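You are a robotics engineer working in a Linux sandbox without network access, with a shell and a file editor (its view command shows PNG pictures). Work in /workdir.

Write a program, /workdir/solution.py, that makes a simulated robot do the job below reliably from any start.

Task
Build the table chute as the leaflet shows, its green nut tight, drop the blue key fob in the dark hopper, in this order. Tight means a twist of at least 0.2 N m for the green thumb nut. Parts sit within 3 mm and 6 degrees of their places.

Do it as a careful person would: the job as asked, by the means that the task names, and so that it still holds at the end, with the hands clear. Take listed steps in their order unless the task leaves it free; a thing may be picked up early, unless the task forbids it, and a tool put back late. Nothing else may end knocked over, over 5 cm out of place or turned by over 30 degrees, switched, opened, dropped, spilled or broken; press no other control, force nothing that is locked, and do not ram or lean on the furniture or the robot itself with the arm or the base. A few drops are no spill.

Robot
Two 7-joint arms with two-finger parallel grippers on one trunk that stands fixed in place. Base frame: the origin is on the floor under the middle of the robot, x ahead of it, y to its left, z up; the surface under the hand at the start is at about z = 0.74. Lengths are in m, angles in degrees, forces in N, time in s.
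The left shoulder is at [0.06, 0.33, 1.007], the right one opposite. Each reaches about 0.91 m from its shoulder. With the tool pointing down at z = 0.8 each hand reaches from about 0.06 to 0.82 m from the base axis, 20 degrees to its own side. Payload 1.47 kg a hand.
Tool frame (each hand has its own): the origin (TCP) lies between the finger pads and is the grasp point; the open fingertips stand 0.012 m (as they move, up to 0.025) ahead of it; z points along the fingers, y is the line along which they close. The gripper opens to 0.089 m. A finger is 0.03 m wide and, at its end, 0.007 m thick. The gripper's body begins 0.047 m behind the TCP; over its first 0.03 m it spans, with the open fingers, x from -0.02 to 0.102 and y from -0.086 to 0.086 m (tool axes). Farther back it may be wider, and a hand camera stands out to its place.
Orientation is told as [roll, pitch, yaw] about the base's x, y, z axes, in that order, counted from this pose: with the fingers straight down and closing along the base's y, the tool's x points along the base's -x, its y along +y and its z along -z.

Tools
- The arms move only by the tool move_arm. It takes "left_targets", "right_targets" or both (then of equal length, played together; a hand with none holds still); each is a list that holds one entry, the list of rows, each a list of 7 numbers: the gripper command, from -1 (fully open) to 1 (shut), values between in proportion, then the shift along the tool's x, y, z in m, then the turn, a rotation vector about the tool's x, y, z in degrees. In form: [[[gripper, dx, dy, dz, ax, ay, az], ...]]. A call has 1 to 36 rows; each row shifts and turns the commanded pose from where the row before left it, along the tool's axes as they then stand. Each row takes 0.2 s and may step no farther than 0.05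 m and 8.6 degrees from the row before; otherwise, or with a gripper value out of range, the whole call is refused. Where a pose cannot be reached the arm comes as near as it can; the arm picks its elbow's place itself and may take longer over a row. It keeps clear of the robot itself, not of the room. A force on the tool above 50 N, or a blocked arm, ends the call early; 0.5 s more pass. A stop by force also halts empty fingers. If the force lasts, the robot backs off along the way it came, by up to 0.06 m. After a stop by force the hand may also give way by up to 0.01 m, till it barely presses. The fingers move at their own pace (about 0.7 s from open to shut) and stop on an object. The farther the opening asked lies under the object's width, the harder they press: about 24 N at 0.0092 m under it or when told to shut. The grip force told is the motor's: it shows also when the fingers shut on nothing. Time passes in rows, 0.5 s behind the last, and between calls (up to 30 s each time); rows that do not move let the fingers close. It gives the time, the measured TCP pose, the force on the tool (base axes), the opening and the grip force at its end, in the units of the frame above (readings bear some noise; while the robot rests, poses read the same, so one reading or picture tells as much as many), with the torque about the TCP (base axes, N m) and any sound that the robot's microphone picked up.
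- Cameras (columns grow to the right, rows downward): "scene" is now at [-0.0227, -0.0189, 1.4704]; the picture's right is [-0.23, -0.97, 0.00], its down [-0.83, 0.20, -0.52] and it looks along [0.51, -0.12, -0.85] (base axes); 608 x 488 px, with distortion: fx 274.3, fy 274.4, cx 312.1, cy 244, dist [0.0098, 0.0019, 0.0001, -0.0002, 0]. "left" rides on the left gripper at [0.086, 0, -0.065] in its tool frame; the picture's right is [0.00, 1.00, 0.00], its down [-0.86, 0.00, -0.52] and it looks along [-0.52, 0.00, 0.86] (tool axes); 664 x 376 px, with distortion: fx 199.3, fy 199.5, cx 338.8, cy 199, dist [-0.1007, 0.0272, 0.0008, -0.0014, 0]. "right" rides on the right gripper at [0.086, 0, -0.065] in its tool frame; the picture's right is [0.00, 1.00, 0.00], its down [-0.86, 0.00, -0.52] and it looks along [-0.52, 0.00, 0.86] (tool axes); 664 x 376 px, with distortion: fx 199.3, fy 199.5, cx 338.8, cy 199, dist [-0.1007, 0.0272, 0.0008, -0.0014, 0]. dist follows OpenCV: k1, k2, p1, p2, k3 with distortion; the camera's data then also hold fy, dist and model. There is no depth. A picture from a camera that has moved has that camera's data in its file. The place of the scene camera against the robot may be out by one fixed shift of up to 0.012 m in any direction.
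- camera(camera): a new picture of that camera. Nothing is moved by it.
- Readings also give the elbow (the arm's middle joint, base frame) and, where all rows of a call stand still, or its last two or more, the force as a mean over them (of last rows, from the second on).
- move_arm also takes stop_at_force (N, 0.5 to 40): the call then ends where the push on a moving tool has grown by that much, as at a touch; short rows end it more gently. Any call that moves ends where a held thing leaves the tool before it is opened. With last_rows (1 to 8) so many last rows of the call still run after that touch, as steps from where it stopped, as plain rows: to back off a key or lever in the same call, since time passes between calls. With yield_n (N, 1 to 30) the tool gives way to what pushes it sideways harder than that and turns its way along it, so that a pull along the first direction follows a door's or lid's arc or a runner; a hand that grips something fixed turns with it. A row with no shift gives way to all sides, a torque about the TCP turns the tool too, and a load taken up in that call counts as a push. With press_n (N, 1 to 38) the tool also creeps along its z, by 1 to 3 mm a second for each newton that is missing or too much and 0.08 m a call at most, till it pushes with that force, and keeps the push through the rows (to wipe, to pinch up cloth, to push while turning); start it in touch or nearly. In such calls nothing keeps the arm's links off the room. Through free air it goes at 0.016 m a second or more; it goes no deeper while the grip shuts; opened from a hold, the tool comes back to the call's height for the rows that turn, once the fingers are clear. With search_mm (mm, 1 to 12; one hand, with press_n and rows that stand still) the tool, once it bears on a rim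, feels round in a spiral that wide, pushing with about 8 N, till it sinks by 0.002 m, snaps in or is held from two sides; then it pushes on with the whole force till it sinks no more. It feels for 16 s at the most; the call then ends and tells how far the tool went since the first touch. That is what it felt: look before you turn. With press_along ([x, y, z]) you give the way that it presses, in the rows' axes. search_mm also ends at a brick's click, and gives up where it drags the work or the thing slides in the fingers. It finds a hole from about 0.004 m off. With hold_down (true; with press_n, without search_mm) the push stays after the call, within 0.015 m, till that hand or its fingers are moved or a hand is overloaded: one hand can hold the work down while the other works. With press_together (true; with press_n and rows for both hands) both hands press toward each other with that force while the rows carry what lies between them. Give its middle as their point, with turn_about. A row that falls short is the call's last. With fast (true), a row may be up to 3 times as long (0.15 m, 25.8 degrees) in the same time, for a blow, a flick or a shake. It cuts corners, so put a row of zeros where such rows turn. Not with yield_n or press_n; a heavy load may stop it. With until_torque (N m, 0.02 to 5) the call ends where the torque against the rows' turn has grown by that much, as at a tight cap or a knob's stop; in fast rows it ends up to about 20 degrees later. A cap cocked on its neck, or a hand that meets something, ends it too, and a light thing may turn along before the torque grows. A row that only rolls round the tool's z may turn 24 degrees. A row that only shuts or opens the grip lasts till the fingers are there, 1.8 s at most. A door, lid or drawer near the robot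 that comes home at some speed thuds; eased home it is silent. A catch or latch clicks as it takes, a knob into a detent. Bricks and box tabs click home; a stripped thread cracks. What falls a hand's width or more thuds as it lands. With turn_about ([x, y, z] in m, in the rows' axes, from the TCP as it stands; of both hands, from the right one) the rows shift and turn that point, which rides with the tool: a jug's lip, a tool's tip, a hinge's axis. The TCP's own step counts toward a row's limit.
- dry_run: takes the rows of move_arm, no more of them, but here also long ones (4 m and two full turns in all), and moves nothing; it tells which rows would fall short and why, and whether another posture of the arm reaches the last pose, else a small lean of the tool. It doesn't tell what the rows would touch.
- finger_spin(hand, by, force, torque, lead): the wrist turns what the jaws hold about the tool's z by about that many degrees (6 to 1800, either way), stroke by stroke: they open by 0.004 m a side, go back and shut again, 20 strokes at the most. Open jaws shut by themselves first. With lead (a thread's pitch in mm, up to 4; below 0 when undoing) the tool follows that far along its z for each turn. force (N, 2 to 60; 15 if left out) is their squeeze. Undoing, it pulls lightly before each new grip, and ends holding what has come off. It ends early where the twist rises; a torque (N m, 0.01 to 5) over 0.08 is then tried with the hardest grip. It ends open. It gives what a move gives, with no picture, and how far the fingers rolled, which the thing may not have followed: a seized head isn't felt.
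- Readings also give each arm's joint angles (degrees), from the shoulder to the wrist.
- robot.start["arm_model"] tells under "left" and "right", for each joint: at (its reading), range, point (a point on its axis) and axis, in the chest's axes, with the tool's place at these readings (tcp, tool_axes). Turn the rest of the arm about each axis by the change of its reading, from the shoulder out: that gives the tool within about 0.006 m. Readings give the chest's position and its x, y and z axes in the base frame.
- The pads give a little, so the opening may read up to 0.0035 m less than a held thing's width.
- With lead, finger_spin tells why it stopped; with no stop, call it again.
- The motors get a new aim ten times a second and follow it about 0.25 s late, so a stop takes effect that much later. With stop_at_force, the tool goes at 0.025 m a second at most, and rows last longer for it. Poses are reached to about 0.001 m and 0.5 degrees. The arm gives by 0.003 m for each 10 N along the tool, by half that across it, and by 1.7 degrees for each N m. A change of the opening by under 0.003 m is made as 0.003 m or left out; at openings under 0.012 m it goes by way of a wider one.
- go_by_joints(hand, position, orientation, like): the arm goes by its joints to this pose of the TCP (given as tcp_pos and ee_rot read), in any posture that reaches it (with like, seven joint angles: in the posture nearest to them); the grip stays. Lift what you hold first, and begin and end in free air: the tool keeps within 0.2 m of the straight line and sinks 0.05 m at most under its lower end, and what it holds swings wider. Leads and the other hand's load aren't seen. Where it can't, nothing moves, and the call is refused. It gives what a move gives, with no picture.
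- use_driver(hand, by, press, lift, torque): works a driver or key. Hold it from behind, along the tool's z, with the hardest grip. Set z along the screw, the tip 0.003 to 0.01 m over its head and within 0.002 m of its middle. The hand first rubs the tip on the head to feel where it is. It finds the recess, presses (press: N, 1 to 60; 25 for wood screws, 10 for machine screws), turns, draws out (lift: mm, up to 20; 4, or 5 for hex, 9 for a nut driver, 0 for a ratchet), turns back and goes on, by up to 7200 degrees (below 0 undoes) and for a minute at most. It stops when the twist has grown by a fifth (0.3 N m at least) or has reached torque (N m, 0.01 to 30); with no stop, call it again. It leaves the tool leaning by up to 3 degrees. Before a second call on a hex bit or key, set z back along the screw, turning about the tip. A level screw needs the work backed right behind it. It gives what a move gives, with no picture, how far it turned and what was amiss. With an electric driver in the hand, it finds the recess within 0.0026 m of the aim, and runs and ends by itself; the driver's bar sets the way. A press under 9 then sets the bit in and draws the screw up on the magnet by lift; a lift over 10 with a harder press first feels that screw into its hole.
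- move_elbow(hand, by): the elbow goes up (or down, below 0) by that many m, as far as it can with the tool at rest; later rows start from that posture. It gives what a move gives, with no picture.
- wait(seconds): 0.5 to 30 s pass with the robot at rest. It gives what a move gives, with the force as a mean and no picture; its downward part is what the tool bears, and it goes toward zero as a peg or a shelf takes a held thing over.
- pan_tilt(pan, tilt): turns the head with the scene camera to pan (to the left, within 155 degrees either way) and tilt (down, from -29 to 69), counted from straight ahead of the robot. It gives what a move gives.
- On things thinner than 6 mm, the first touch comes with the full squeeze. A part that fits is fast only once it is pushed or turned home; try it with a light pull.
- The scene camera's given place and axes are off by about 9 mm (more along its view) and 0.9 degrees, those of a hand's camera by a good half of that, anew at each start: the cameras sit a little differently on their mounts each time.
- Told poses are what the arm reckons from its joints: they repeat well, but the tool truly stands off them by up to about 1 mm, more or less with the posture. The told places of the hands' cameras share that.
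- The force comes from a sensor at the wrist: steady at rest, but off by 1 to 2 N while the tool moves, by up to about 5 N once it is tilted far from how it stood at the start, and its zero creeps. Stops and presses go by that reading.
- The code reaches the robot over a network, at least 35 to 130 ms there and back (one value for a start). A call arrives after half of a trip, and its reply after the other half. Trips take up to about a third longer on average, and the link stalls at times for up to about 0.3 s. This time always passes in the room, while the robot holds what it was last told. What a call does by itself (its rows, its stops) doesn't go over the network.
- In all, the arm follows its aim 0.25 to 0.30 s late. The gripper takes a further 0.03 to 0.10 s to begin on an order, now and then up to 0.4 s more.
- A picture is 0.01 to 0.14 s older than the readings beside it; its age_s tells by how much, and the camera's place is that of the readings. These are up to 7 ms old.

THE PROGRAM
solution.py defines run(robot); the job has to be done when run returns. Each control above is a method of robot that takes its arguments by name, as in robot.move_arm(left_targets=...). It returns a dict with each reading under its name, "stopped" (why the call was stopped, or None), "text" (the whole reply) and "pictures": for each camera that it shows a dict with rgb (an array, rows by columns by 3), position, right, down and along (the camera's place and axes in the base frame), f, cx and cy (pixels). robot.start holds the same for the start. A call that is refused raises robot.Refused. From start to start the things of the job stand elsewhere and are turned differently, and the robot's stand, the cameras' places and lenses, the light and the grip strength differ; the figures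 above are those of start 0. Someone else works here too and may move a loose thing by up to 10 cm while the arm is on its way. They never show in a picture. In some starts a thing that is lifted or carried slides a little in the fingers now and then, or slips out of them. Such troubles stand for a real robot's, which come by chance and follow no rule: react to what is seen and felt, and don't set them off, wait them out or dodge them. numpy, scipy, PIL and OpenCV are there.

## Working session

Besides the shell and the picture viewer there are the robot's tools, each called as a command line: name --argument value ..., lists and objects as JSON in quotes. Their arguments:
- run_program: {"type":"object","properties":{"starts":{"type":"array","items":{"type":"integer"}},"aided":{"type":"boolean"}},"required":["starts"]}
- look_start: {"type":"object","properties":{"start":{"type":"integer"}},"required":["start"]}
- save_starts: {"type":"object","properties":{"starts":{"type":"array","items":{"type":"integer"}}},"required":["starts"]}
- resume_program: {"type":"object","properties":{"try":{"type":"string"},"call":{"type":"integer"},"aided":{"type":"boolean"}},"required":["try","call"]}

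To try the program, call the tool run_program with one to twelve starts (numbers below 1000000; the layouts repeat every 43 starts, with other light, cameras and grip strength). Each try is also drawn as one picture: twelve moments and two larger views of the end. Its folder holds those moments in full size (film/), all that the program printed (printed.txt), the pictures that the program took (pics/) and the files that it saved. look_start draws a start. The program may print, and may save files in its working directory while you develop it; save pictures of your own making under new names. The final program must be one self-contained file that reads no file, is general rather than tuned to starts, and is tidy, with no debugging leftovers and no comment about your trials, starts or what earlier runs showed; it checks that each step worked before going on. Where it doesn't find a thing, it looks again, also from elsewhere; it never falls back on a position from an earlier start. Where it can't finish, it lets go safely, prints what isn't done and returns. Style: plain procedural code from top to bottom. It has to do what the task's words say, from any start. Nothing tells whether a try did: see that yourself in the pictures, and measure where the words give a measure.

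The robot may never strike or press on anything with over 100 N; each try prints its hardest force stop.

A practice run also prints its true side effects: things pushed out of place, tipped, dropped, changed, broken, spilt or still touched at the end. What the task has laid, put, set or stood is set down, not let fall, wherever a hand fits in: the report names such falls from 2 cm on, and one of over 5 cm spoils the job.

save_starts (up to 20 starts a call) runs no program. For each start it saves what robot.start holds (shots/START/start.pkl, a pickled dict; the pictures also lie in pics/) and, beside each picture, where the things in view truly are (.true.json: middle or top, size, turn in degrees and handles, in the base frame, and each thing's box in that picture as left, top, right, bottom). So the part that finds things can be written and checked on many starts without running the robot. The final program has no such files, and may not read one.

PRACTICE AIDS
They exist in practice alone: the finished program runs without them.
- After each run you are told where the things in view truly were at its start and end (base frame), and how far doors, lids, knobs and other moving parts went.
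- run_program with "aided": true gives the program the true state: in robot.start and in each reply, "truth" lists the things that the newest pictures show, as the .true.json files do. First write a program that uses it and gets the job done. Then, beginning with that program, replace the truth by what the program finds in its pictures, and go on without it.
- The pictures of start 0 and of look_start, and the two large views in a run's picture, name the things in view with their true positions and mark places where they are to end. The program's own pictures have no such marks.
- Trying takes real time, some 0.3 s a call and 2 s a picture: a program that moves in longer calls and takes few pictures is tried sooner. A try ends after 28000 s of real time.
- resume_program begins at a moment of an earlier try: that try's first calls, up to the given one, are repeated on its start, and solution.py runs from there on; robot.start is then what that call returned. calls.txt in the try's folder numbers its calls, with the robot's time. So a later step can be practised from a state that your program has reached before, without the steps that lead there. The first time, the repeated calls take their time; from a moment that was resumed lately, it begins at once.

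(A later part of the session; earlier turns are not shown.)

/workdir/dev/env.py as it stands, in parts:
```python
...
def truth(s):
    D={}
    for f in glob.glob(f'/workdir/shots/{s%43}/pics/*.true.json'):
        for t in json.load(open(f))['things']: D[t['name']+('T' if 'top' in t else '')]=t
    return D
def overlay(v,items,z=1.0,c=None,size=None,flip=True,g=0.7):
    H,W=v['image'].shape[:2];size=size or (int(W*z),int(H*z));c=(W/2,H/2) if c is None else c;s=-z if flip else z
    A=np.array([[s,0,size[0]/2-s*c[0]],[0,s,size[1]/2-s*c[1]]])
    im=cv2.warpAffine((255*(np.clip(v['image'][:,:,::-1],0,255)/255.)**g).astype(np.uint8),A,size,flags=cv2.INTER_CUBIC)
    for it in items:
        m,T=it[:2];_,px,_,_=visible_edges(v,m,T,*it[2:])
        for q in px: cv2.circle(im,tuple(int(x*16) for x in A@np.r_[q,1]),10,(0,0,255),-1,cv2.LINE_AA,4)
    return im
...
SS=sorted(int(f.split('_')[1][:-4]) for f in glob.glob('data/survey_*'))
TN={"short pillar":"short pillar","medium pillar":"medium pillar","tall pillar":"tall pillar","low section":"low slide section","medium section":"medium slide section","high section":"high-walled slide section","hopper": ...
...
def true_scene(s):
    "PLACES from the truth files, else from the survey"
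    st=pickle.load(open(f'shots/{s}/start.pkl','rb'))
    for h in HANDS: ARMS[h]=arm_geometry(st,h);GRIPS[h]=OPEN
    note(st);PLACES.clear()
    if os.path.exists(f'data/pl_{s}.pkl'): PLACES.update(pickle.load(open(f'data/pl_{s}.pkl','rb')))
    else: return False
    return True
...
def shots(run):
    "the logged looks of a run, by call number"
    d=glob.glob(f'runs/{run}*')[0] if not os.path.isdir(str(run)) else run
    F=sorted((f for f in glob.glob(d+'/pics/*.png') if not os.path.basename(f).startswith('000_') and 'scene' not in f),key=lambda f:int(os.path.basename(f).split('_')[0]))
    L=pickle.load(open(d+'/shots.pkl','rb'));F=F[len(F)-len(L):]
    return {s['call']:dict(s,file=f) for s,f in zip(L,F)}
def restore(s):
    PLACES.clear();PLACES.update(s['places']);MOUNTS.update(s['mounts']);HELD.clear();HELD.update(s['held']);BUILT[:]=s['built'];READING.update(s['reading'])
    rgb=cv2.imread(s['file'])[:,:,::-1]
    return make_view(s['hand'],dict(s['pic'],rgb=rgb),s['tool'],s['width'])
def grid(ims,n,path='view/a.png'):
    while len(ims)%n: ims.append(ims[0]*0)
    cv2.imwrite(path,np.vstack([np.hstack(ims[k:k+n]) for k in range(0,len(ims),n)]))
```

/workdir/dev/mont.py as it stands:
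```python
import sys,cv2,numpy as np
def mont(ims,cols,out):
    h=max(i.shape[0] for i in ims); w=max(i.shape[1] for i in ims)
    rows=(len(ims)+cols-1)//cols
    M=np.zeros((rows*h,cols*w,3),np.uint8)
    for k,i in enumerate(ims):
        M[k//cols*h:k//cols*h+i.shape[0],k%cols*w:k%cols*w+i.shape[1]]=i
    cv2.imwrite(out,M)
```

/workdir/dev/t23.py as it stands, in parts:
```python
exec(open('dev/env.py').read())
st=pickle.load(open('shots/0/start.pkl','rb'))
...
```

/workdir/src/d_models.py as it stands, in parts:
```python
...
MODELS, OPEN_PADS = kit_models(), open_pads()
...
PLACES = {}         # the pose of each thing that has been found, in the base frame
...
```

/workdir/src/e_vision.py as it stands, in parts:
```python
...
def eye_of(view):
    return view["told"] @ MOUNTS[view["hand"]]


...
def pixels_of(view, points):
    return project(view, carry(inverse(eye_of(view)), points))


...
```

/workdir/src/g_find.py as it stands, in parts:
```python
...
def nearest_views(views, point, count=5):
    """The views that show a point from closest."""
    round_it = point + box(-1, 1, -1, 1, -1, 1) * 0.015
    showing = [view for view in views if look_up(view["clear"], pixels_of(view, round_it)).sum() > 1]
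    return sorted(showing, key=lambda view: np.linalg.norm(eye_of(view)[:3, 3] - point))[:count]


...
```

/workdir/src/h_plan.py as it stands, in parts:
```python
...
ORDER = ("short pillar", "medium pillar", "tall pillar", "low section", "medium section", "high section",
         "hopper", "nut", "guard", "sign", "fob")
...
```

run_program --starts '[67,68,69,70,71,72,73,74,75,76,77,78]' --aided true

```text
start 67: the program ran to its end; ended at 748 s after 407 calls; force stops 0; side effects: none; picture: runs/023_start67/film.png
truly, at the start (base frame, m): short pillar middle [0.722, 0.359, 0.773], turned 139.0 degrees; low slide section middle [0.284, 0.2, 0.774], turned -113.0 degrees; medium pillar middle [0.491, 0.379, 0.797], turned -96.0 degrees; medium slide section middle [0.321, 0.319, 0.777], turned -120.0 degrees; tall pillar middle [0.497, 0.439, 0.818], turned -96.0 degrees; high-walled slide section middle [0.588, 0.239, 0.781], turned 109.0 degrees; dark hopper middle [0.419, -0.259, 0.762], turned -3.0 degrees; green sign middle [0.297, -0.352, 0.763], turned -91.0 degrees; orange dish guard middle [0.475, -0.401, 0.752], turned 107.0 degrees; blue key fob middle [0.3, -0.209, 0.755], turned -91.0 degrees; dark hopper top [0.418, -0.287, 0.754], turned -3.0 degrees; clear dish middle [0.44, -0.066, 0.772], turned -90.0 degrees
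truly, at the end (base frame, m): short pillar middle [0.44, 0.029, 0.781], turned -180.0 degrees; low slide section middle [0.44, 0.023, 0.834], turned -90.0 degrees; medium pillar middle [0.44, 0.096, 0.799], turned 90.0 degrees; medium slide section middle [0.44, 0.09, 0.873], turned -90.0 degrees; tall pillar middle [0.44, 0.163, 0.82], turned 90.0 degrees; high-walled slide section middle [0.44, 0.158, 0.92], turned -90.0 degrees; dark hopper middle [0.468, 0.162, 0.984], turned -90.0 degrees; green sign middle [0.265, -0.026, 0.757], turned 1.0 degrees; orange dish guard middle [0.475, -0.401, 0.752], turned 107.0 degrees; green thumb nut middle [0.466, -0.402, 0.747], turned -141.0 degrees; blue key fob middle [0.3, -0.209, 0.755], turned -91.0 degrees; dark hopper top [0.44, 0.162, 0.975], turned -90.0 degrees
Not done: nut, guard, sign, fob

start 68: the program ran to its end; ended at 969 s after 498 calls; force stops 0; side effects: none; picture: runs/023_start68/film.png
truly, at the start (base frame, m): short pillar middle [0.612, 0.184, 0.773], turned -142.0 degrees; low slide section middle [0.477, 0.244, 0.774], turned -63.0 degrees; medium pillar middle [0.769, 0.357, 0.797], turned -64.0 degrees; medium slide section middle [0.487, 0.386, 0.777], turned -66.0 degrees; tall pillar middle [0.742, 0.411, 0.818], turned -64.0 degrees; high-walled slide section middle [0.625, 0.523, 0.781], turned 0.0 degrees; dark hopper middle [0.653, -0.268, 0.762], turned -110.0 degrees; green sign middle [0.439, -0.28, 0.763], turned -100.0 degrees; orange dish guard middle [0.49, -0.288, 0.748], turned -172.0 degrees; green thumb nut middle [0.625, -0.425, 0.747], turned -31.0 degrees; blue key fob middle [0.464, -0.139, 0.755], turned -100.0 degrees; dark hopper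 top [0.627, -0.258, 0.754], turned -110.0 degrees; print board middle [0.45, -0.213, 0.751], turned -100.0 degrees; clear dish middle [0.461, 0.02, 0.769], turned 173.0 degrees
truly, at the end (base frame, m): low slide section middle [0.591, -0.027, 0.834], turned -90.0 degrees; medium pillar middle [0.59, 0.046, 0.799], turned 0.0 degrees; medium slide section middle [0.59, 0.039, 0.873], turned -90.0 degrees; tall pillar middle [0.59, 0.113, 0.82], turned 90.0 degrees; high-walled slide section middle [0.59, 0.108, 0.92], turned -90.0 degrees; dark hopper middle [0.619, 0.112, 0.984], turned -90.0 degrees; green sign middle [0.542, 0.046, 0.765], turned -90.0 degrees; orange dish guard middle [0.59, -0.194, 0.793], turned -180.0 degrees; green thumb nut middle [0.672, 0.112, 0.983], turned 122.0 degrees; blue key fob middle [0.593, -0.111, 0.757], turned -89.0 degrees; dark hopper top [0.59, 0.112, 0.976], turned -90.0 degrees

start 69: the program ran to its end; ended at 962 s after 532 calls; force stops 0; side effects: none; picture: runs/023_start69/film.png
truly, at the start (base frame, m): short pillar middle [0.666, 0.176, 0.773], turned -145.0 degrees; low slide section middle [0.413, 0.301, 0.774], turned -71.0 degrees; medium pillar middle [0.557, 0.346, 0.797], turned -87.0 degrees; medium slide section middle [0.47, 0.427, 0.777], turned -97.0 degrees; tall pillar middle [0.554, 0.406, 0.818], turned -87.0 degrees; high-walled slide section middle [0.348, 0.416, 0.781], turned -60.0 degrees; dark hopper middle [0.511, -0.23, 0.762], turned 55.0 degrees; green sign middle [0.321, -0.188, 0.763], turned -94.0 degrees; orange dish guard middle [0.343, 0.168, 0.745], turned -161.0 degrees; green thumb nut middle [0.583, -0.381, 0.747], turned -127.0 degrees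; blue key fob middle [0.331, -0.045, 0.755], turned -94.0 degrees; dark hopper top [0.534, -0.246, 0.754], turned 55.0 degrees; clear dish middle [0.49, -0.016, 0.772], turned -90.0 degrees; print board middle [0.326, -0.12, 0.751], turned -94.0 degrees
truly, at the end (base frame, m): low slide section middle [0.49, 0.072, 0.834], turned -90.0 degrees; medium pillar middle [0.49, 0.146, 0.799], turned 90.0 degrees; medium slide section middle [0.49, 0.139, 0.873], turned -90.0 degrees; tall pillar middle [0.49, 0.213, 0.82], turned 90.0 degrees; high-walled slide section middle [0.49, 0.208, 0.92], turned -90.0 degrees; dark hopper middle [0.519, 0.213, 0.984], turned -90.0 degrees; green sign middle [0.442, 0.146, 0.765], turned 90.0 degrees; orange dish guard middle [0.49, -0.096, 0.793], turned -179.0 degrees; green thumb nut middle [0.572, 0.212, 0.983], turned 44.0 degrees; blue key fob middle [0.49, -0.063, 0.762], turned 101.0 degrees; dark hopper top [0.49, 0.213, 0.976], turned -90.0 degrees

start 70: the program ran to its end; ended at 1118 s after 507 calls; force stops 0; side effects: none; picture: runs/023_start70/film.png
truly, at the start (base frame, m): short pillar middle [0.372, 0.295, 0.773], turned -16.0 degrees; low slide section middle [0.495, 0.14, 0.774], turned -66.0 degrees; medium pillar middle [0.643, 0.272, 0.797], turned -53.0 degrees; medium slide section middle [0.493, 0.333, 0.777], turned -91.0 degrees; tall pillar middle [0.607, 0.32, 0.818], turned -53.0 degrees; high-walled slide section middle [0.395, 0.146, 0.781], turned -2.0 degrees; dark hopper middle [0.551, -0.305, 0.762], turned 93.0 degrees; green sign middle [0.374, -0.328, 0.763], turned -91.0 degrees; orange dish guard middle [0.419, -0.174, 0.748], turned -3.0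 degrees; green thumb nut middle [0.517, -0.444, 0.747], turned 3.0 degrees; blue key fob middle [0.375, -0.185, 0.755], turned -91.0 degrees; dark hopper top [0.579, -0.303, 0.754], turned 93.0 degrees; print board middle [0.374, -0.26, 0.751], turned -91.0 degrees
truly, at the end (base frame, m): low slide section middle [0.54, -0.078, 0.834], turned -90.0 degrees; medium pillar middle [0.54, -0.004, 0.799], turned -90.0 degrees; medium slide section middle [0.54, -0.011, 0.873], turned -90.0 degrees; tall pillar middle [0.54, 0.063, 0.82], turned 90.0 degrees; high-walled slide section middle [0.54, 0.058, 0.92], turned -90.0 degrees; dark hopper middle [0.569, 0.063, 0.984], turned -90.0 degrees; green sign middle [0.492, -0.004, 0.765], turned 90.0 degrees; orange dish guard middle [0.54, -0.246, 0.793], turned -180.0 degrees; green thumb nut middle [0.622, 0.062, 0.983], turned 65.0 degrees; blue key fob middle [0.583, -0.162, 0.756], turned 149.0 degrees; dark hopper top [0.54, 0.063, 0.976], turned -90.0 degrees

start 71: the program ran to its end; ended at 873 s after 430 calls; force stops 0; side effects: none; picture: runs/023_start71/film.png
truly, at the start (base frame, m): short pillar middle [0.691, 0.476, 0.773], turned -138.0 degrees; low slide section middle [0.384, 0.324, 0.774], turned -98.0 degrees; medium pillar middle [0.616, 0.332, 0.797], turned -60.0 degrees; medium slide section middle [0.305, 0.425, 0.777], turned -81.0 degrees; tall pillar middle [0.586, 0.384, 0.818], turned -60.0 degrees; high-walled slide section middle [0.279, 0.324, 0.781], turned 57.0 degrees; dark hopper middle [0.527, -0.25, 0.762], turned -81.0 degrees; green sign middle [0.305, -0.332, 0.763], turned -124.0 degrees; orange dish guard middle [0.304, -0.094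, 0.745], turned 157.0 degrees; green thumb nut middle [0.636, -0.311, 0.747], turned -9.0 degrees; blue key fob middle [0.385, -0.213, 0.755], turned -124.0 degrees; dark hopper top [0.499, -0.254, 0.754], turned -81.0 degrees; print board middle [0.343, -0.275, 0.751], turned -124.0 degrees
truly, at the end (base frame, m): short pillar middle [0.44, 0.029, 0.781], turned 90.0 degrees; low slide section middle [0.44, 0.022, 0.834], turned -90.0 degrees; medium pillar middle [0.44, 0.096, 0.799], turned -90.0 degrees; medium slide section middle [0.44, 0.089, 0.873], turned -90.0 degrees; tall pillar middle [0.44, 0.163, 0.82], turned 90.0 degrees; high-walled slide section middle [0.44, 0.158, 0.92], turned -90.0 degrees; dark hopper middle [0.469, 0.162, 0.984], turned -90.0 degrees; green sign middle [0.392, 0.096, 0.765], turned 90.0 degrees; orange dish guard middle [0.44, -0.144, 0.793], turned -180.0 degrees; green thumb nut middle [0.522, 0.162, 0.983], turned 55.0 degrees; blue key fob middle [0.447, -0.024, 0.751], turned -66.0 degrees; dark hopper top [0.44, 0.162, 0.976], turned -90.0 degrees

start 72: the program ran to its end; ended at 871 s after 458 calls; force stops 0; side effects: none; picture: runs/023_start72/film.png
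truly, at the start (base frame, m): short pillar middle [0.448, 0.268, 0.773], turned -27.0 degrees; low slide section middle [0.511, 0.169, 0.774], turned -93.0 degrees; medium pillar middle [0.771, 0.171, 0.797], turned -64.0 degrees; medium slide section middle [0.623, 0.304, 0.777], turned -91.0 degrees; tall pillar middle [0.744, 0.224, 0.818], turned -64.0 degrees; high-walled slide section middle [0.476, 0.041, 0.781], turned 14.0 degrees; dark hopper middle [0.73, -0.402, 0.762], turned -74.0 degrees; green sign middle [0.485, -0.365, 0.763], turned -93.0 degrees; orange dish guard middle [0.541, -0.522, 0.745], turned 148.0 degrees; green thumb nut middle [0.767, -0.296, 0.747], turned 151.0 degrees; blue key fob middle [0.492, -0.223, 0.755], turned -93.0 degrees; dark hopper top [0.703, -0.409, 0.754], turned -74.0 degrees; print board middle [0.488, -0.297, 0.751], turned -93.0 degrees; clear dish middle [0.64, -0.216, 0.772], turned -90.0 degrees
truly, at the end (base frame, m): low slide section middle [0.641, -0.127, 0.834], turned -90.0 degrees; medium pillar middle [0.64, -0.054, 0.799], turned 0.0 degrees; medium slide section middle [0.64, -0.061, 0.873], turned -90.0 degrees; tall pillar middle [0.64, 0.013, 0.82], turned -90.0 degrees; high-walled slide section middle [0.64, 0.008, 0.92], turned -90.0 degrees; dark hopper middle [0.668, 0.013, 0.984], turned -90.0 degrees; green sign middle [0.592, -0.053, 0.765], turned 90.0 degrees; orange dish guard middle [0.64, -0.294, 0.793], turned -180.0 degrees; green thumb nut middle [0.722, 0.012, 0.983], turned -177.0 degrees; blue key fob middle [0.648, -0.232, 0.756], turned 58.0 degrees; dark hopper top [0.64, 0.012, 0.976], turned -90.0 degrees

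start 73: the program ran to its end; ended at 924 s after 499 calls; force stops 0; side effects: none; picture: runs/023_start73/film.png
truly, at the start (base frame, m): short pillar middle [0.408, 0.282, 0.773], turned 123.0 degrees; low slide section middle [0.508, 0.241, 0.774], turned -80.0 degrees; medium pillar middle [0.735, 0.375, 0.797], turned -78.0 degrees; medium slide section middle [0.487, 0.386, 0.777], turned -105.0 degrees; tall pillar middle [0.722, 0.434, 0.818], turned -78.0 degrees; high-walled slide section middle [0.748, 0.207, 0.781], turned -144.0 degrees; dark hopper middle [0.579, -0.429, 0.762], turned -175.0 degrees; green sign middle [0.445, -0.332, 0.763], turned -87.0 degrees; orange dish guard middle [0.452, -0.423, 0.745], turned 13.0 degrees; green thumb nut middle [0.684, -0.393, 0.747], turned -94.0 degrees; blue key fob middle [0.437, -0.189, 0.755], turned -87.0 degrees; dark hopper top [0.577, -0.401, 0.754], turned -175.0 degrees; print board middle [0.441, -0.264, 0.751], turned -87.0 degrees; clear dish middle [0.461, -0.002, 0.769], turned 30.0 degrees
truly, at the end (base frame, m): low slide section middle [0.591, -0.028, 0.834], turned -90.0 degrees; medium pillar middle [0.59, 0.046, 0.799], turned -90.0 degrees; medium slide section middle [0.59, 0.039, 0.873], turned -90.0 degrees; tall pillar middle [0.59, 0.113, 0.82], turned 90.0 degrees; high-walled slide section middle [0.59, 0.108, 0.92], turned -90.0 degrees; dark hopper middle [0.619, 0.112, 0.984], turned -90.0 degrees; green sign middle [0.542, 0.046, 0.765], turned 90.0 degrees; orange dish guard middle [0.59, -0.194, 0.793], turned -180.0 degrees; green thumb nut middle [0.672, 0.112, 0.983], turned 43.0 degrees; blue key fob middle [0.601, -0.15, 0.751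], turned -105.0 degrees; dark hopper top [0.59, 0.112, 0.976], turned -90.0 degrees

start 74: the program ran to its end; ended at 837 s after 406 calls; force stops 0; side effects: none; picture: runs/023_start74/film.png
truly, at the start (base frame, m): short pillar middle [0.372, 0.286, 0.773], turned -57.0 degrees; low slide section middle [0.416, 0.189, 0.774], turned -69.0 degrees; medium pillar middle [0.631, 0.354, 0.797], turned -108.0 degrees; medium slide section middle [0.508, 0.411, 0.777], turned -92.0 degrees; tall pillar middle [0.65, 0.41, 0.818], turned -108.0 degrees; high-walled slide section middle [0.367, 0.359, 0.781], turned -80.0 degrees; dark hopper middle [0.609, -0.222, 0.762], turned -96.0 degrees; green sign middle [0.387, -0.258, 0.763], turned -90.0 degrees; orange dish guard middle [0.475, -0.22, 0.745], turned -95.0 degrees; green thumb nut middle [0.437, -0.342, 0.747], turned 80.0 degrees; blue key fob middle [0.387, -0.115, 0.755], turned -90.0 degrees; dark hopper top [0.581, -0.219, 0.754], turned -96.0 degrees; print board middle [0.387, -0.19, 0.751], turned -90.0 degrees; clear dish middle [0.54, -0.066, 0.772], turned -87.0 degrees; pillar board middle [0.631, 0.354, 0.751], turned -108.0 degrees
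truly, at the end (base frame, m): low slide section middle [0.54, 0.023, 0.834], turned -91.0 degrees; medium pillar middle [0.54, 0.096, 0.799], turned -90.0 degrees; medium slide section middle [0.54, 0.089, 0.873], turned -91.0 degrees; tall pillar middle [0.54, 0.163, 0.82], turned 90.0 degrees; high-walled slide section middle [0.54, 0.158, 0.92], turned -90.0 degrees; dark hopper middle [0.569, 0.163, 0.984], turned -90.0 degrees; green sign middle [0.492, 0.097, 0.765], turned 90.0 degrees; orange dish guard middle [0.54, -0.146, 0.793], turned 180.0 degrees; green thumb nut middle [0.622, 0.162, 0.983], turned 93.0 degrees; blue key fob middle [0.54, -0.118, 0.775], turned 20.0 degrees; dark hopper top [0.54, 0.163, 0.976], turned -90.0 degrees

start 75: the program ran to its end; ended at 1038 s after 527 calls; force stops 0; side effects: none; picture: runs/023_start75/film.png
truly, at the start (base frame, m): short pillar middle [0.634, 0.036, 0.781], turned -112.0 degrees; low slide section middle [0.562, 0.188, 0.774], turned -58.0 degrees; medium pillar middle [0.779, 0.324, 0.797], turned -58.0 degrees; medium slide section middle [0.494, 0.329, 0.777], turned -89.0 degrees; tall pillar middle [0.748, 0.375, 0.818], turned -58.0 degrees; high-walled slide section middle [0.89, 0.151, 0.781], turned -134.0 degrees; dark hopper middle [0.661, -0.362, 0.762], turned -80.0 degrees; green sign middle [0.509, -0.343, 0.763], turned -88.0 degrees; orange dish guard middle [0.498, 0.047, 0.745], turned 152.0 degrees; green thumb nut middle [0.62, -0.515, 0.747], turned 4.0 degrees; blue key fob middle [0.505, -0.2, 0.755], turned -88.0 degrees; dark hopper top [0.633, -0.367, 0.754], turned -80.0 degrees; print board middle [0.507, -0.275, 0.751], turned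 -88.0 degrees
truly, at the end (base frame, m): short pillar middle [0.64, -0.071, 0.781], turned -180.0 degrees; low slide section middle [0.641, -0.077, 0.834], turned -90.0 degrees; medium pillar middle [0.64, -0.004, 0.799], turned 90.0 degrees; medium slide section middle [0.64, -0.01, 0.873], turned -90.0 degrees; tall pillar middle [0.64, 0.063, 0.82], turned 0.0 degrees; high-walled slide section middle [0.64, 0.058, 0.92], turned -90.0 degrees; dark hopper middle [0.669, 0.063, 0.984], turned -90.0 degrees; green sign middle [0.592, -0.003, 0.765], turned 90.0 degrees; orange dish guard middle [0.64, -0.246, 0.793], turned 179.0 degrees; green thumb nut middle [0.722, 0.062, 0.983], turned 159.0 degrees; blue key fob middle [0.633, -0.211, 0.756], turned -29.0 degrees; dark hopper top [0.64, 0.063, 0.976], turned -90.0 degrees

start 76: the program ran to its end; ended at 757 s after 364 calls; force stops 0; side effects: none; picture: runs/023_start76/film.png
truly, at the start (base frame, m): short pillar middle [0.397, 0.012, 0.773], turned -97.0 degrees; low slide section middle [0.59, 0.166, 0.774], turned -117.0 degrees; medium pillar middle [0.614, 0.33, 0.797], turned -80.0 degrees; medium slide section middle [0.366, 0.255, 0.777], turned -82.0 degrees; tall pillar middle [0.604, 0.39, 0.818], turned -80.0 degrees; high-walled slide section middle [0.329, -0.06, 0.781], turned -56.0 degrees; dark hopper middle [0.493, -0.366, 0.762], turned -61.0 degrees; green sign middle [0.349, -0.321, 0.763], turned -85.0 degrees; orange dish guard middle [0.434, -0.52, 0.745], turned -42.0 degrees; green thumb nut middle [0.604, -0.365, 0.747], turned -88.0 degrees; blue key fob middle [0.337, -0.178, 0.755], turned -85.0 degrees; dark hopper top [0.468, -0.38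, 0.754], turned -61.0 degrees; print board middle [0.343, -0.253, 0.751], turned -85.0 degrees; clear dish middle [0.49, -0.166, 0.772], turned -90.0 degrees
truly, at the end (base frame, m): low slide section middle [0.49, -0.078, 0.834], turned -90.0 degrees; medium pillar middle [0.49, -0.004, 0.799], turned -90.0 degrees; medium slide section middle [0.49, -0.011, 0.873], turned -90.0 degrees; tall pillar middle [0.49, 0.063, 0.82], turned -180.0 degrees; high-walled slide section middle [0.49, 0.058, 0.92], turned -90.0 degrees; dark hopper middle [0.519, 0.062, 0.984], turned -90.0 degrees; green sign middle [0.442, -0.004, 0.765], turned 90.0 degrees; orange dish guard middle [0.49, -0.246, 0.793], turned 180.0 degrees; green thumb nut middle [0.572, 0.062, 0.983], turned -5.0 degrees; blue key fob middle [0.476, -0.123, 0.756], turned -74.0 degrees; dark hopper top [0.49, 0.062, 0.976], turned -90.0 degrees

start 77: the program ran to its end; ended at 1090 s after 507 calls; force stops 0; side effects: none; picture: runs/023_start77/film.png
truly, at the start (base frame, m): short pillar middle [0.344, 0.214, 0.773], turned -32.0 degrees; low slide section middle [0.436, 0.249, 0.774], turned -105.0 degrees; medium pillar middle [0.643, 0.383, 0.797], turned -114.0 degrees; medium slide section middle [0.328, 0.337, 0.777], turned -60.0 degrees; tall pillar middle [0.667, 0.437, 0.818], turned -114.0 degrees; high-walled slide section middle [0.62, 0.18, 0.781], turned 21.0 degrees; dark hopper middle [0.489, -0.244, 0.762], turned 89.0 degrees; green sign middle [0.35, -0.358, 0.763], turned -80.0 degrees; orange dish guard middle [0.458, -0.382, 0.745], turned -26.0 degrees; green thumb nut middle [0.537, -0.472, 0.747], turned 89.0 degrees; blue key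 fob middle [0.325, -0.217, 0.755], turned -80.0 degrees; dark hopper top [0.517, -0.245, 0.754], turned 89.0 degrees; clear dish middle [0.361, 0.075, 0.769], turned 77.0 degrees
truly, at the end (base frame, m): low slide section middle [0.49, -0.027, 0.834], turned -90.0 degrees; medium pillar middle [0.49, 0.046, 0.799], turned -90.0 degrees; medium slide section middle [0.49, 0.039, 0.873], turned -90.0 degrees; tall pillar middle [0.49, 0.113, 0.82], turned -90.0 degrees; high-walled slide section middle [0.49, 0.108, 0.92], turned -90.0 degrees; dark hopper middle [0.518, 0.112, 0.984], turned -90.0 degrees; green sign middle [0.442, 0.046, 0.765], turned 90.0 degrees; orange dish guard middle [0.49, -0.194, 0.793], turned -180.0 degrees; green thumb nut middle [0.572, 0.112, 0.983], turned 174.0 degrees; blue key fob middle [0.491, -0.093, 0.757], turned -93.0 degrees; dark hopper top [0.49, 0.112, 0.976], turned -90.0 degrees

start 78: the program ran to its end; ended at 783 s after 406 calls; force stops 0; side effects: none; picture: runs/023_start78/film.png
truly, at the start (base frame, m): short pillar middle [0.712, 0.185, 0.773], turned -127.0 degrees; low slide section middle [0.532, 0.222, 0.774], turned -58.0 degrees; medium pillar middle [0.599, 0.41, 0.797], turned -81.0 degrees; medium slide section middle [0.466, 0.387, 0.777], turned -96.0 degrees; tall pillar middle [0.589, 0.469, 0.818], turned -81.0 degrees; high-walled slide section middle [0.383, -0.047, 0.781], turned -145.0 degrees; dark hopper middle [0.564, -0.291, 0.762], turned 163.0 degrees; green sign middle [0.401, -0.391, 0.763], turned -85.0 degrees; orange dish guard middle [0.444, -0.342, 0.756], turned 106.0 degrees; green thumb nut middle [0.487, -0.443, 0.747], turned 144.0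 degrees; blue key fob middle [0.387, -0.248, 0.755], turned -85.0 degrees; dark hopper top [0.572, -0.264, 0.754], turned 163.0 degrees; clear dish middle [0.54, -0.116, 0.772], turned -90.0 degrees; print board middle [0.395, -0.323, 0.751], turned -85.0 degrees
truly, at the end (base frame, m): low slide section middle [0.541, -0.028, 0.834], turned -90.0 degrees; medium pillar middle [0.54, 0.046, 0.799], turned -90.0 degrees; medium slide section middle [0.54, 0.039, 0.873], turned -90.0 degrees; tall pillar middle [0.54, 0.113, 0.82], turned 0.0 degrees; high-walled slide section middle [0.54, 0.108, 0.92], turned -90.0 degrees; dark hopper middle [0.569, 0.113, 0.984], turned -90.0 degrees; green sign middle [0.492, 0.046, 0.765], turned 90.0 degrees; orange dish guard middle [0.54, -0.194, 0.793], turned -180.0 degrees; green thumb nut middle [0.622, 0.112, 0.983], turned -14.0 degrees; blue key fob middle [0.534, -0.07, 0.762], turned -103.0 degrees; dark hopper top [0.54, 0.113, 0.976], turned -90.0 degrees
```

```bash
cd /workdir; N=34 python3 dev/sum.py 023 170; cat runs/023*/printed.txt
```

```text
023_start67 calls 407 t 748.3 aim 0.5 0.7 1.3 2.0 2.0 1.5 1.4 
  62 #MOVED short pillar [0.44, 0.029, 0.781] 180.0 -> [0.44, 0.029, 0.784] 180.0 0
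  63 #MOVED short pillar [0.44, 0.029, 0.784] 180.0 -> [0.44, 0.029, 0.781] -180.0 0
  87 #MOVED medium pillar [0.44, 0.096, 0.799] 90.0 -> [0.44, 0.097, 0.802] 90.0 0
  88 #MOVED medium pillar [0.44, 0.097, 0.802] 90.0 -> [0.44, 0.096, 0.799] 90.0 0
  90 = sits_home False sup 0.30
  197 .move_arm l 9 {stop_at_force: 5} [440.5 157.6 954.7] F [-0.2 0.4 0.5] w55.9 row 9: touch
  225 = next_move <sign right c12.7 w60 tilt 50/50 cam 179/-90 open 80/80> TABLE [265.1 -25.7 740. ] cpu25
  246 = put again
  246 = next_move <nut right c44.0 w27 tilt 0/35 cam -146/-0 open 47/47> TABLE [300.3 -85.7 751.1] cpu30
  251 = follow False sup 0.38
  251 = take lost
  260 = find_again False
  260 = search_near False true [ 466. -402. 747.] tilt 0 cpu1
  279 = find_again False cpu1
  289 = find_again False
  289 = search_near False true [ 466. -402. 747.] tilt 0
  327 = find_again False cpu2
  337 = find_again False
  337 = search_near False true [ 466. -402. 747.] tilt 0
  396 = find_again False cpu2
  406 = find_again False
  406 = search_near False true [ 466. -402. 747.] tilt 0
  406 = search_for False cpu14
023_start68 calls 498 t 968.8 aim 0.6 0.9 2.3 1.9 2.6 2.5 1.6 2.5 2.1 nut True M0.23
  93 = sits_home False sup 0.27
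  438 = next_move <SHOVE dish left c0.1 tilt 0 by [-26.6 -8.7 0. ]> cpu83
  438 shove <SHOVE dish left c0.1 tilt 0 by [-26.6 -8.7 0. ]>
  445 #MOVED clear dish [0.461, 0.02, 0.769] 173.0 -> [0.428, 0.008, 0.764] 171.0 0
  461 = has_slid True
  463 = has_slid True held[ 0.8 0. 1.3 -0. 4.6 0. ]
  463 = goal_for_held <sign left c1.3 w60 tilt 25/25 cam -90/-180 open 80/80>
023_start69 calls 532 t 961.7 aim 1.4 0.4 2.1 1.4 0.8 2.3 2.1 1.2 0.5 nut True M0.22
  164 .move_arm l 9 {stop_at_force: 5} [490.4 139.2 892.5] F [-0.3 -0.4 0.2] w56.0 row 8: touch
023_start70 calls 507 t 1118.0 aim 0.8 1.6 1.9 1.5 2.5 1.8 0.5 6.1 0.9 nut True M0.29
  170 .move_arm l 2 {stop_at_force: 15} [396.1 145.3 855.9] F [-0.4 0.5 0.1] w27.9 row 2: the held thing left the tool
  171 = take lost
  180 = search_near True true [401. 144. 781.] tilt 0 err [-0.6 -0.5 0.4] tilt 0 cpu17
  213 #SLID dark hopper [ -9.9 9.3 123.1] gravity [ 0.2 -0. 1. ] tilt 0 1
  213 .move_arm r 3 [ 492.1 -307.5 888.8] F [-0.3 0.3 0. ] w0.0 row 3: the held thing left the tool {heard: thud}
  223 = search_near True true [ 520. -316. 762.] tilt 0 err [0.5 0.8 0. ] tilt 0 cpu34
  367 = next_move <fob right c9.8 w6 tilt 10/10 cam 90/-0 open 13/26> TABLE [365. 133.9 740. ] cpu22
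  390 = put again
  415 #MOVED orange dish guard [0.539, -0.243, 0.793] 179.0 -> [0.54, -0.246, 0.793] -180.0 0
  425 .move_arm r 2 {stop_at_force: 15} [ 387.4 -327.6 823.1] F [-0.2 -0.3 0.6] w24.9 row 2: the held thing left the tool
  426 = take lost
  435 = search_near True true [ 371. -328. 763.] tilt 12 err [-0.7 -0.2 9. ] tilt 17 cpu6
  435 = next_move <sign left c8.4 w5 tilt 19/10 cam -94/-45 open 25/25> TABLE [350.2 -6.1 740. ] cpu15
  459 = put again
023_start71 calls 430 t 873.1 aim 1.1 1.0 2.5 2.3 2.3 2.4 0.7 1.8 1.3 nut True M0.35
  64 #MOVED short pillar [0.44, 0.029, 0.781] 90.0 -> [0.44, 0.029, 0.784] 90.0 0
  65 #MOVED short pillar [0.44, 0.029, 0.784] 90.0 -> [0.44, 0.029, 0.781] 90.0 0
  135 #MOVED low slide section [0.441, 0.02, 0.833] -90.0 -> [0.44, 0.022, 0.835] -90.0 1
  346 = has_slid True
  348 = has_slid True held[ 0.3 0.2 -2.3 -0. -0.7 0. ]
  348 = goal_for_held <guard right c2.9 w58 tilt 51/51 cam 90/90 open 78/78>
  358 #MOVED orange dish guard [0.441, -0.147, 0.793] -180.0 -> [0.44, -0.147, 0.797] -180.0 1
  359 #MOVED orange dish guard [0.44, -0.147, 0.797] -180.0 -> [0.44, -0.144, 0.793] -180.0 3
  361 = sits_home False sup 0.54
  370 = next_move <SHOVE dish right c0.5 tilt 0 by [-23.3 15.6 0. ]> cpu67
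  370 shove <SHOVE dish right c0.5 tilt 0 by [-23.3 15.6 0. ]>
  376 #MOVED clear dish [0.313, 0.15, 0.769] 98.0 -> [0.282, 0.172, 0.764] 102.0 0
  378 = follow False sup 0.42
023_start72 calls 458 t 871.0 aim 0.8 0.9 1.8 1.7 1.4 1.8 0.8 1.4 0.6 nut True M0.26
  94 = sits_home False sup 0.33
  404 = sits_home False sup 0.52
023_start73 calls 499 t 923.7 aim 1.1 0.4 1.5 1.8 2.3 1.4 1.3 2.6 2.2 nut True M0.34
  224 = has_slid True
  226 = has_slid True held[-1. -0.2 4.3 0. 5. 0. ]
  226 = goal_for_held <nut right c4.1 w27 tilt 25/25 cam -120/60 open 47/47>
  429 #MOVED orange dish guard [0.591, -0.197, 0.793] -180.0 -> [0.59, -0.197, 0.796] -180.0 2
  430 #MOVED orange dish guard [0.59, -0.197, 0.796] -180.0 -> [0.59, -0.194, 0.793] -180.0 3
  432 = sits_home False sup 0.52
  441 = next_move <SHOVE dish left c0.1 tilt 0 by [-24.3 -13.9 0. ]> cpu81
  441 shove <SHOVE dish left c0.1 tilt 0 by [-24.3 -13.9 0. ]>
  448 #MOVED clear dish [0.461, -0.002, 0.769] 30.0 -> [0.426, -0.019, 0.764] 30.0 0
  450 = follow False sup 0.39
023_start74 calls 406 t 837.0 aim 1.9 0.8 2.4 1.9 2.6 2.2 0.4 1.2 1.3 nut True M0.30
  118 #MOVED low slide section [0.416, 0.189, 0.774] -69.0 -> [0.411, 0.24, 0.774] -71.0 0
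  119 = follow False sup 0.09
  119 = take lost
  120 #MOVED low slide section [0.411, 0.241, 0.774] -71.0 -> [0.407, 0.277, 0.774] -71.0 0
  128 = search_near True true [407. 277. 774.] tilt 0 err [1. 0.2 0.1] tilt 0 cpu30
023_start75 calls 527 t 1037.6 aim 1.5 0.9 2.0 2.4 3.0 1.4 0.5 0.8 1.4 nut True M0.28
  46 = take again
  94 = sits_home False sup 0.26
  176 = next_move <high section left c16.4 w68 tilt 50/50 cam -44/90 open 88/88> TABLE [466.1 213.8 740. ] cpu9
  190 !REFUSED go_by_joints it found no way there; nothing moved
  201 = put again cpu1
  227 #MOVED dark hopper [0.661, -0.362, 0.762] -80.0 -> [0.705, -0.403, 0.762] -81.0 0
  228 #MOVED dark hopper [0.705, -0.403, 0.762] -81.0 -> [0.708, -0.406, 0.762] -81.0 0
  228 = follow False sup 0.13
  228 = take lost
  229 #MOVED dark hopper [0.708, -0.406, 0.762] -81.0 -> [0.732, -0.428, 0.762] -81.0 0
  237 = search_near True true [ 732. -428. 762.] tilt 0 err [ 1.3 -0.1 0. ] tilt 0 cpu58
023_start76 calls 364 t 756.8 aim 0.8 1.0 2.7 2.2 2.9 2.5 0.6 0.7 1.2 nut True M0.28
  179 #MOVED high-walled slide section [0.492, 0.056, 0.92] -90.0 -> [0.49, 0.058, 0.92] -90.0 1
023_start77 calls 507 t 1089.7 aim 1.7 1.1 1.8 2.6 3.1 3.0 0.2 0.9 0.6 nut True M0.29
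  55 = has_slid True
  57 = goal_for_held <short pillar left c0.1 w20 tilt 0/0 cam -90/90 open 40/40>
  106 #SLID tall pillar [-29.1 4.5 228.8] gravity [-0. 0. 1.] tilt 0 7
  106 .go_by_joints l dt3.4 dq117 off5 [ 489.5 112. 1110.9] F [ 0.1 -0.3 0.1] w0.0 stopped: the held thing left the tool {heard: thud, stopped (left hand): the held thing l
  107 #SLID tall pillar [ 5.8 67.9 67.8] gravity [-0. 0. 1.] tilt 7 89
  108 #MOVED tall pillar [0.512, 0.184, 0.753] 71.0 -> [0.511, 0.182, 0.75] 73.0 90
  118 = search_near True true [511. 182. 750.] tilt 90 err [-0.5 -0.4 -0.1] tilt 90 cpu37
  118 = next_move <low section left c0.2 w56 tilt 0/0 cam -104/-90 open 76/76> TABLE [479.7 283.3 740. ] cpu12
  136 = put again
  215 = follow False sup 0.39
  215 = take lost
  225 = search_near True true [621. 181. 781.] tilt 0 err [ 0.1 -0.8 0.4] tilt 0 cpu37
  261 #SLID dark hopper [-0.6 -0.4 3.5] gravity [-0. -0. 1.] tilt 0 3
  408 .move_arm r 2 {stop_at_force: 15} [ 449.1 -400.4 798.3] F [-1.2 0.1 -1.5] w0.3 row 1: the held thing left the tool
  409 = take lost
  419 = search_near True true [ 457. -382. 745.] tilt 81 err [-0.4 -1.1 -0.8] tilt 82 cpu14
  429 !REFUSED go_by_joints it found no way there; nothing moved
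  438 #MOVED orange dish guard [0.49, -0.197, 0.793] -180.0 -> [0.49, -0.197, 0.796] -180.0 2
  439 #MOVED orange dish guard [0.49, -0.197, 0.796] -180.0 -> [0.49, -0.194, 0.793] 180.0 3
  441 = sits_home False sup 0.51
  450 = next_move <SHOVE dish right c0.1 tilt 0 by [-26.4 9.4 0. ]> cpu77
  450 shove <SHOVE dish right c0.1 tilt 0 by [-26.4 9.4 0. ]>
  454 #MOVED clear dish [0.361, 0.075, 0.769] 77.0 -> [0.324, 0.085, 0.764] 77.0 0
  496 = has_slid True
  498 = has_slid True held[ 1. -0.2 1.1 0. 4.2 -0. ]
  498 = goal_for_held <fob right c0.4 w6 tilt 4/4 cam 180/-90 open 26/26>
023_start78 calls 406 t 782.9 aim 0.9 0.6 1.7 1.4 2.2 2.9 0.5 1.4 0.8 nut True M0.33
  351 #MOVED orange dish guard [0.54, -0.197, 0.793] 180.0 -> [0.54, -0.197, 0.796] 180.0 2
  352 #MOVED orange dish guard [0.54, -0.197, 0.796] 180.0 -> [0.54, -0.194, 0.793] -180.0 3
  354 = sits_home False sup 0.51
Not done: nut, guard, sign, fob
```

View /workdir/runs/023_start67/film.png

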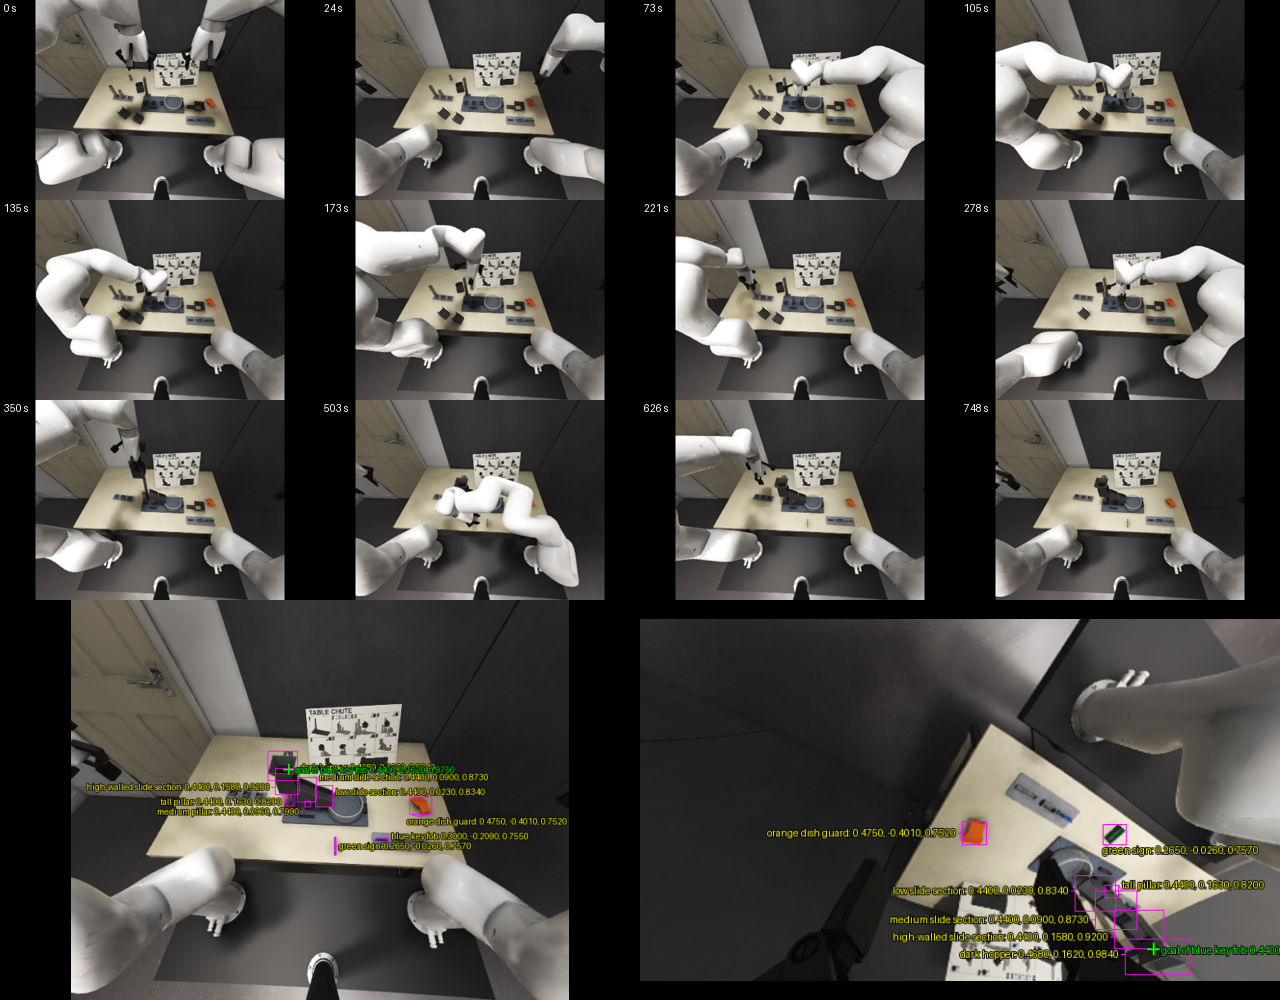

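```bash
cd /workdir; cat > dev/t24.py <<'E'
exec(open('dev/env.py').read())
for s in range(43):
    T=truth(s);miss=[n for n in ORDER if TN[n] not in T]
    g=T.get(TN['guard'],{})
    near=[n for n in TN if TN[n] in T and n!='guard' and g and np.linalg.norm(np.subtract(T[TN[n]]['centre'],g['centre'])[:2])<0.06]
    if miss or near or g.get('tilt') not in (80,81,82): print(s,'missing',miss,'guard',g.get('centre'),g.get('tilt'),near,os.path.exists(f'data/pl_{s}.pkl'),s in SS)
S=shots('023_start67');ims=[];P=np.array([.466,-.402,.747])
V=[restore(S[c]) for c in sorted(S) if not S[c]['held']]
V=nearest_views(V,P,12)
for v in V:
    c=pixels_of(v,P[None])[0];d=np.linalg.norm(eye_of(v)[:3,3]-P)
    ims.append(overlay(v,[(MODELS['guard'],PLACES['guard'])],d*16,c,(380,330)))
grid(ims,4)
print(PLACES['guard'],[t for t in S[max(S)]['truth'] if 'guard' in t['name']])
E
python3 dev/t24.py; grep -n "find_the_rest\|take_stock" runs/023_start67/dev.txt | cut -c1-200
```

```text
1 missing [] guard [0.382, 0.086, 0.749] 76 [] True False
3 missing [] guard [0.455, -0.215, 0.749] 76 [] True False
8 missing [] guard [0.572, -0.24, 0.749] 76 [] True False
9 missing [] guard [0.556, -0.38, 0.748] 77 [] True True
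10 missing [] guard [0.347, -0.261, 0.748] 77 ['print board'] True False
11 missing [] guard [0.391, -0.251, 0.748] 77 ['print board'] True True
17 missing [] guard [0.651, -0.19, 0.752] 79 [] True True
20 missing [] guard [0.404, -0.234, 0.748] 77 ['fob'] True False
22 missing [] guard [0.313, -0.106, 0.737] 98 [] True True
24 missing ['nut'] guard [0.475, -0.401, 0.752] 90 [] True False
25 missing [] guard [0.49, -0.288, 0.748] 77 ['sign'] True False
27 missing [] guard [0.419, -0.174, 0.748] 78 ['fob'] True False
35 missing [] guard [0.444, -0.342, 0.756] 89 ['print board'] True False
[[ 0.295 -0.035  0.955  0.432]
 [-0.955 -0.005  0.295 -0.413]
 [-0.005 -0.999 -0.035  0.761]
 [ 0.     0.     0.     1.   ]] [{'name': 'orange dish guard', 'centre': [0.475, -0.401, 0.752], 'size': [0.058, 0.024, 0.09], 'yaw': 107.0, 'tilt': 90, 'foot_top_z': [0.74, 0.764]}]
25:  20   31.0    = find_the_rest None [] cpu47
50:  41   95.9    = find_the_rest None [] cpu4
51:  41   95.9  = take_stock None plate [440.  -65.9] -0.09 missing [] cpu66
```

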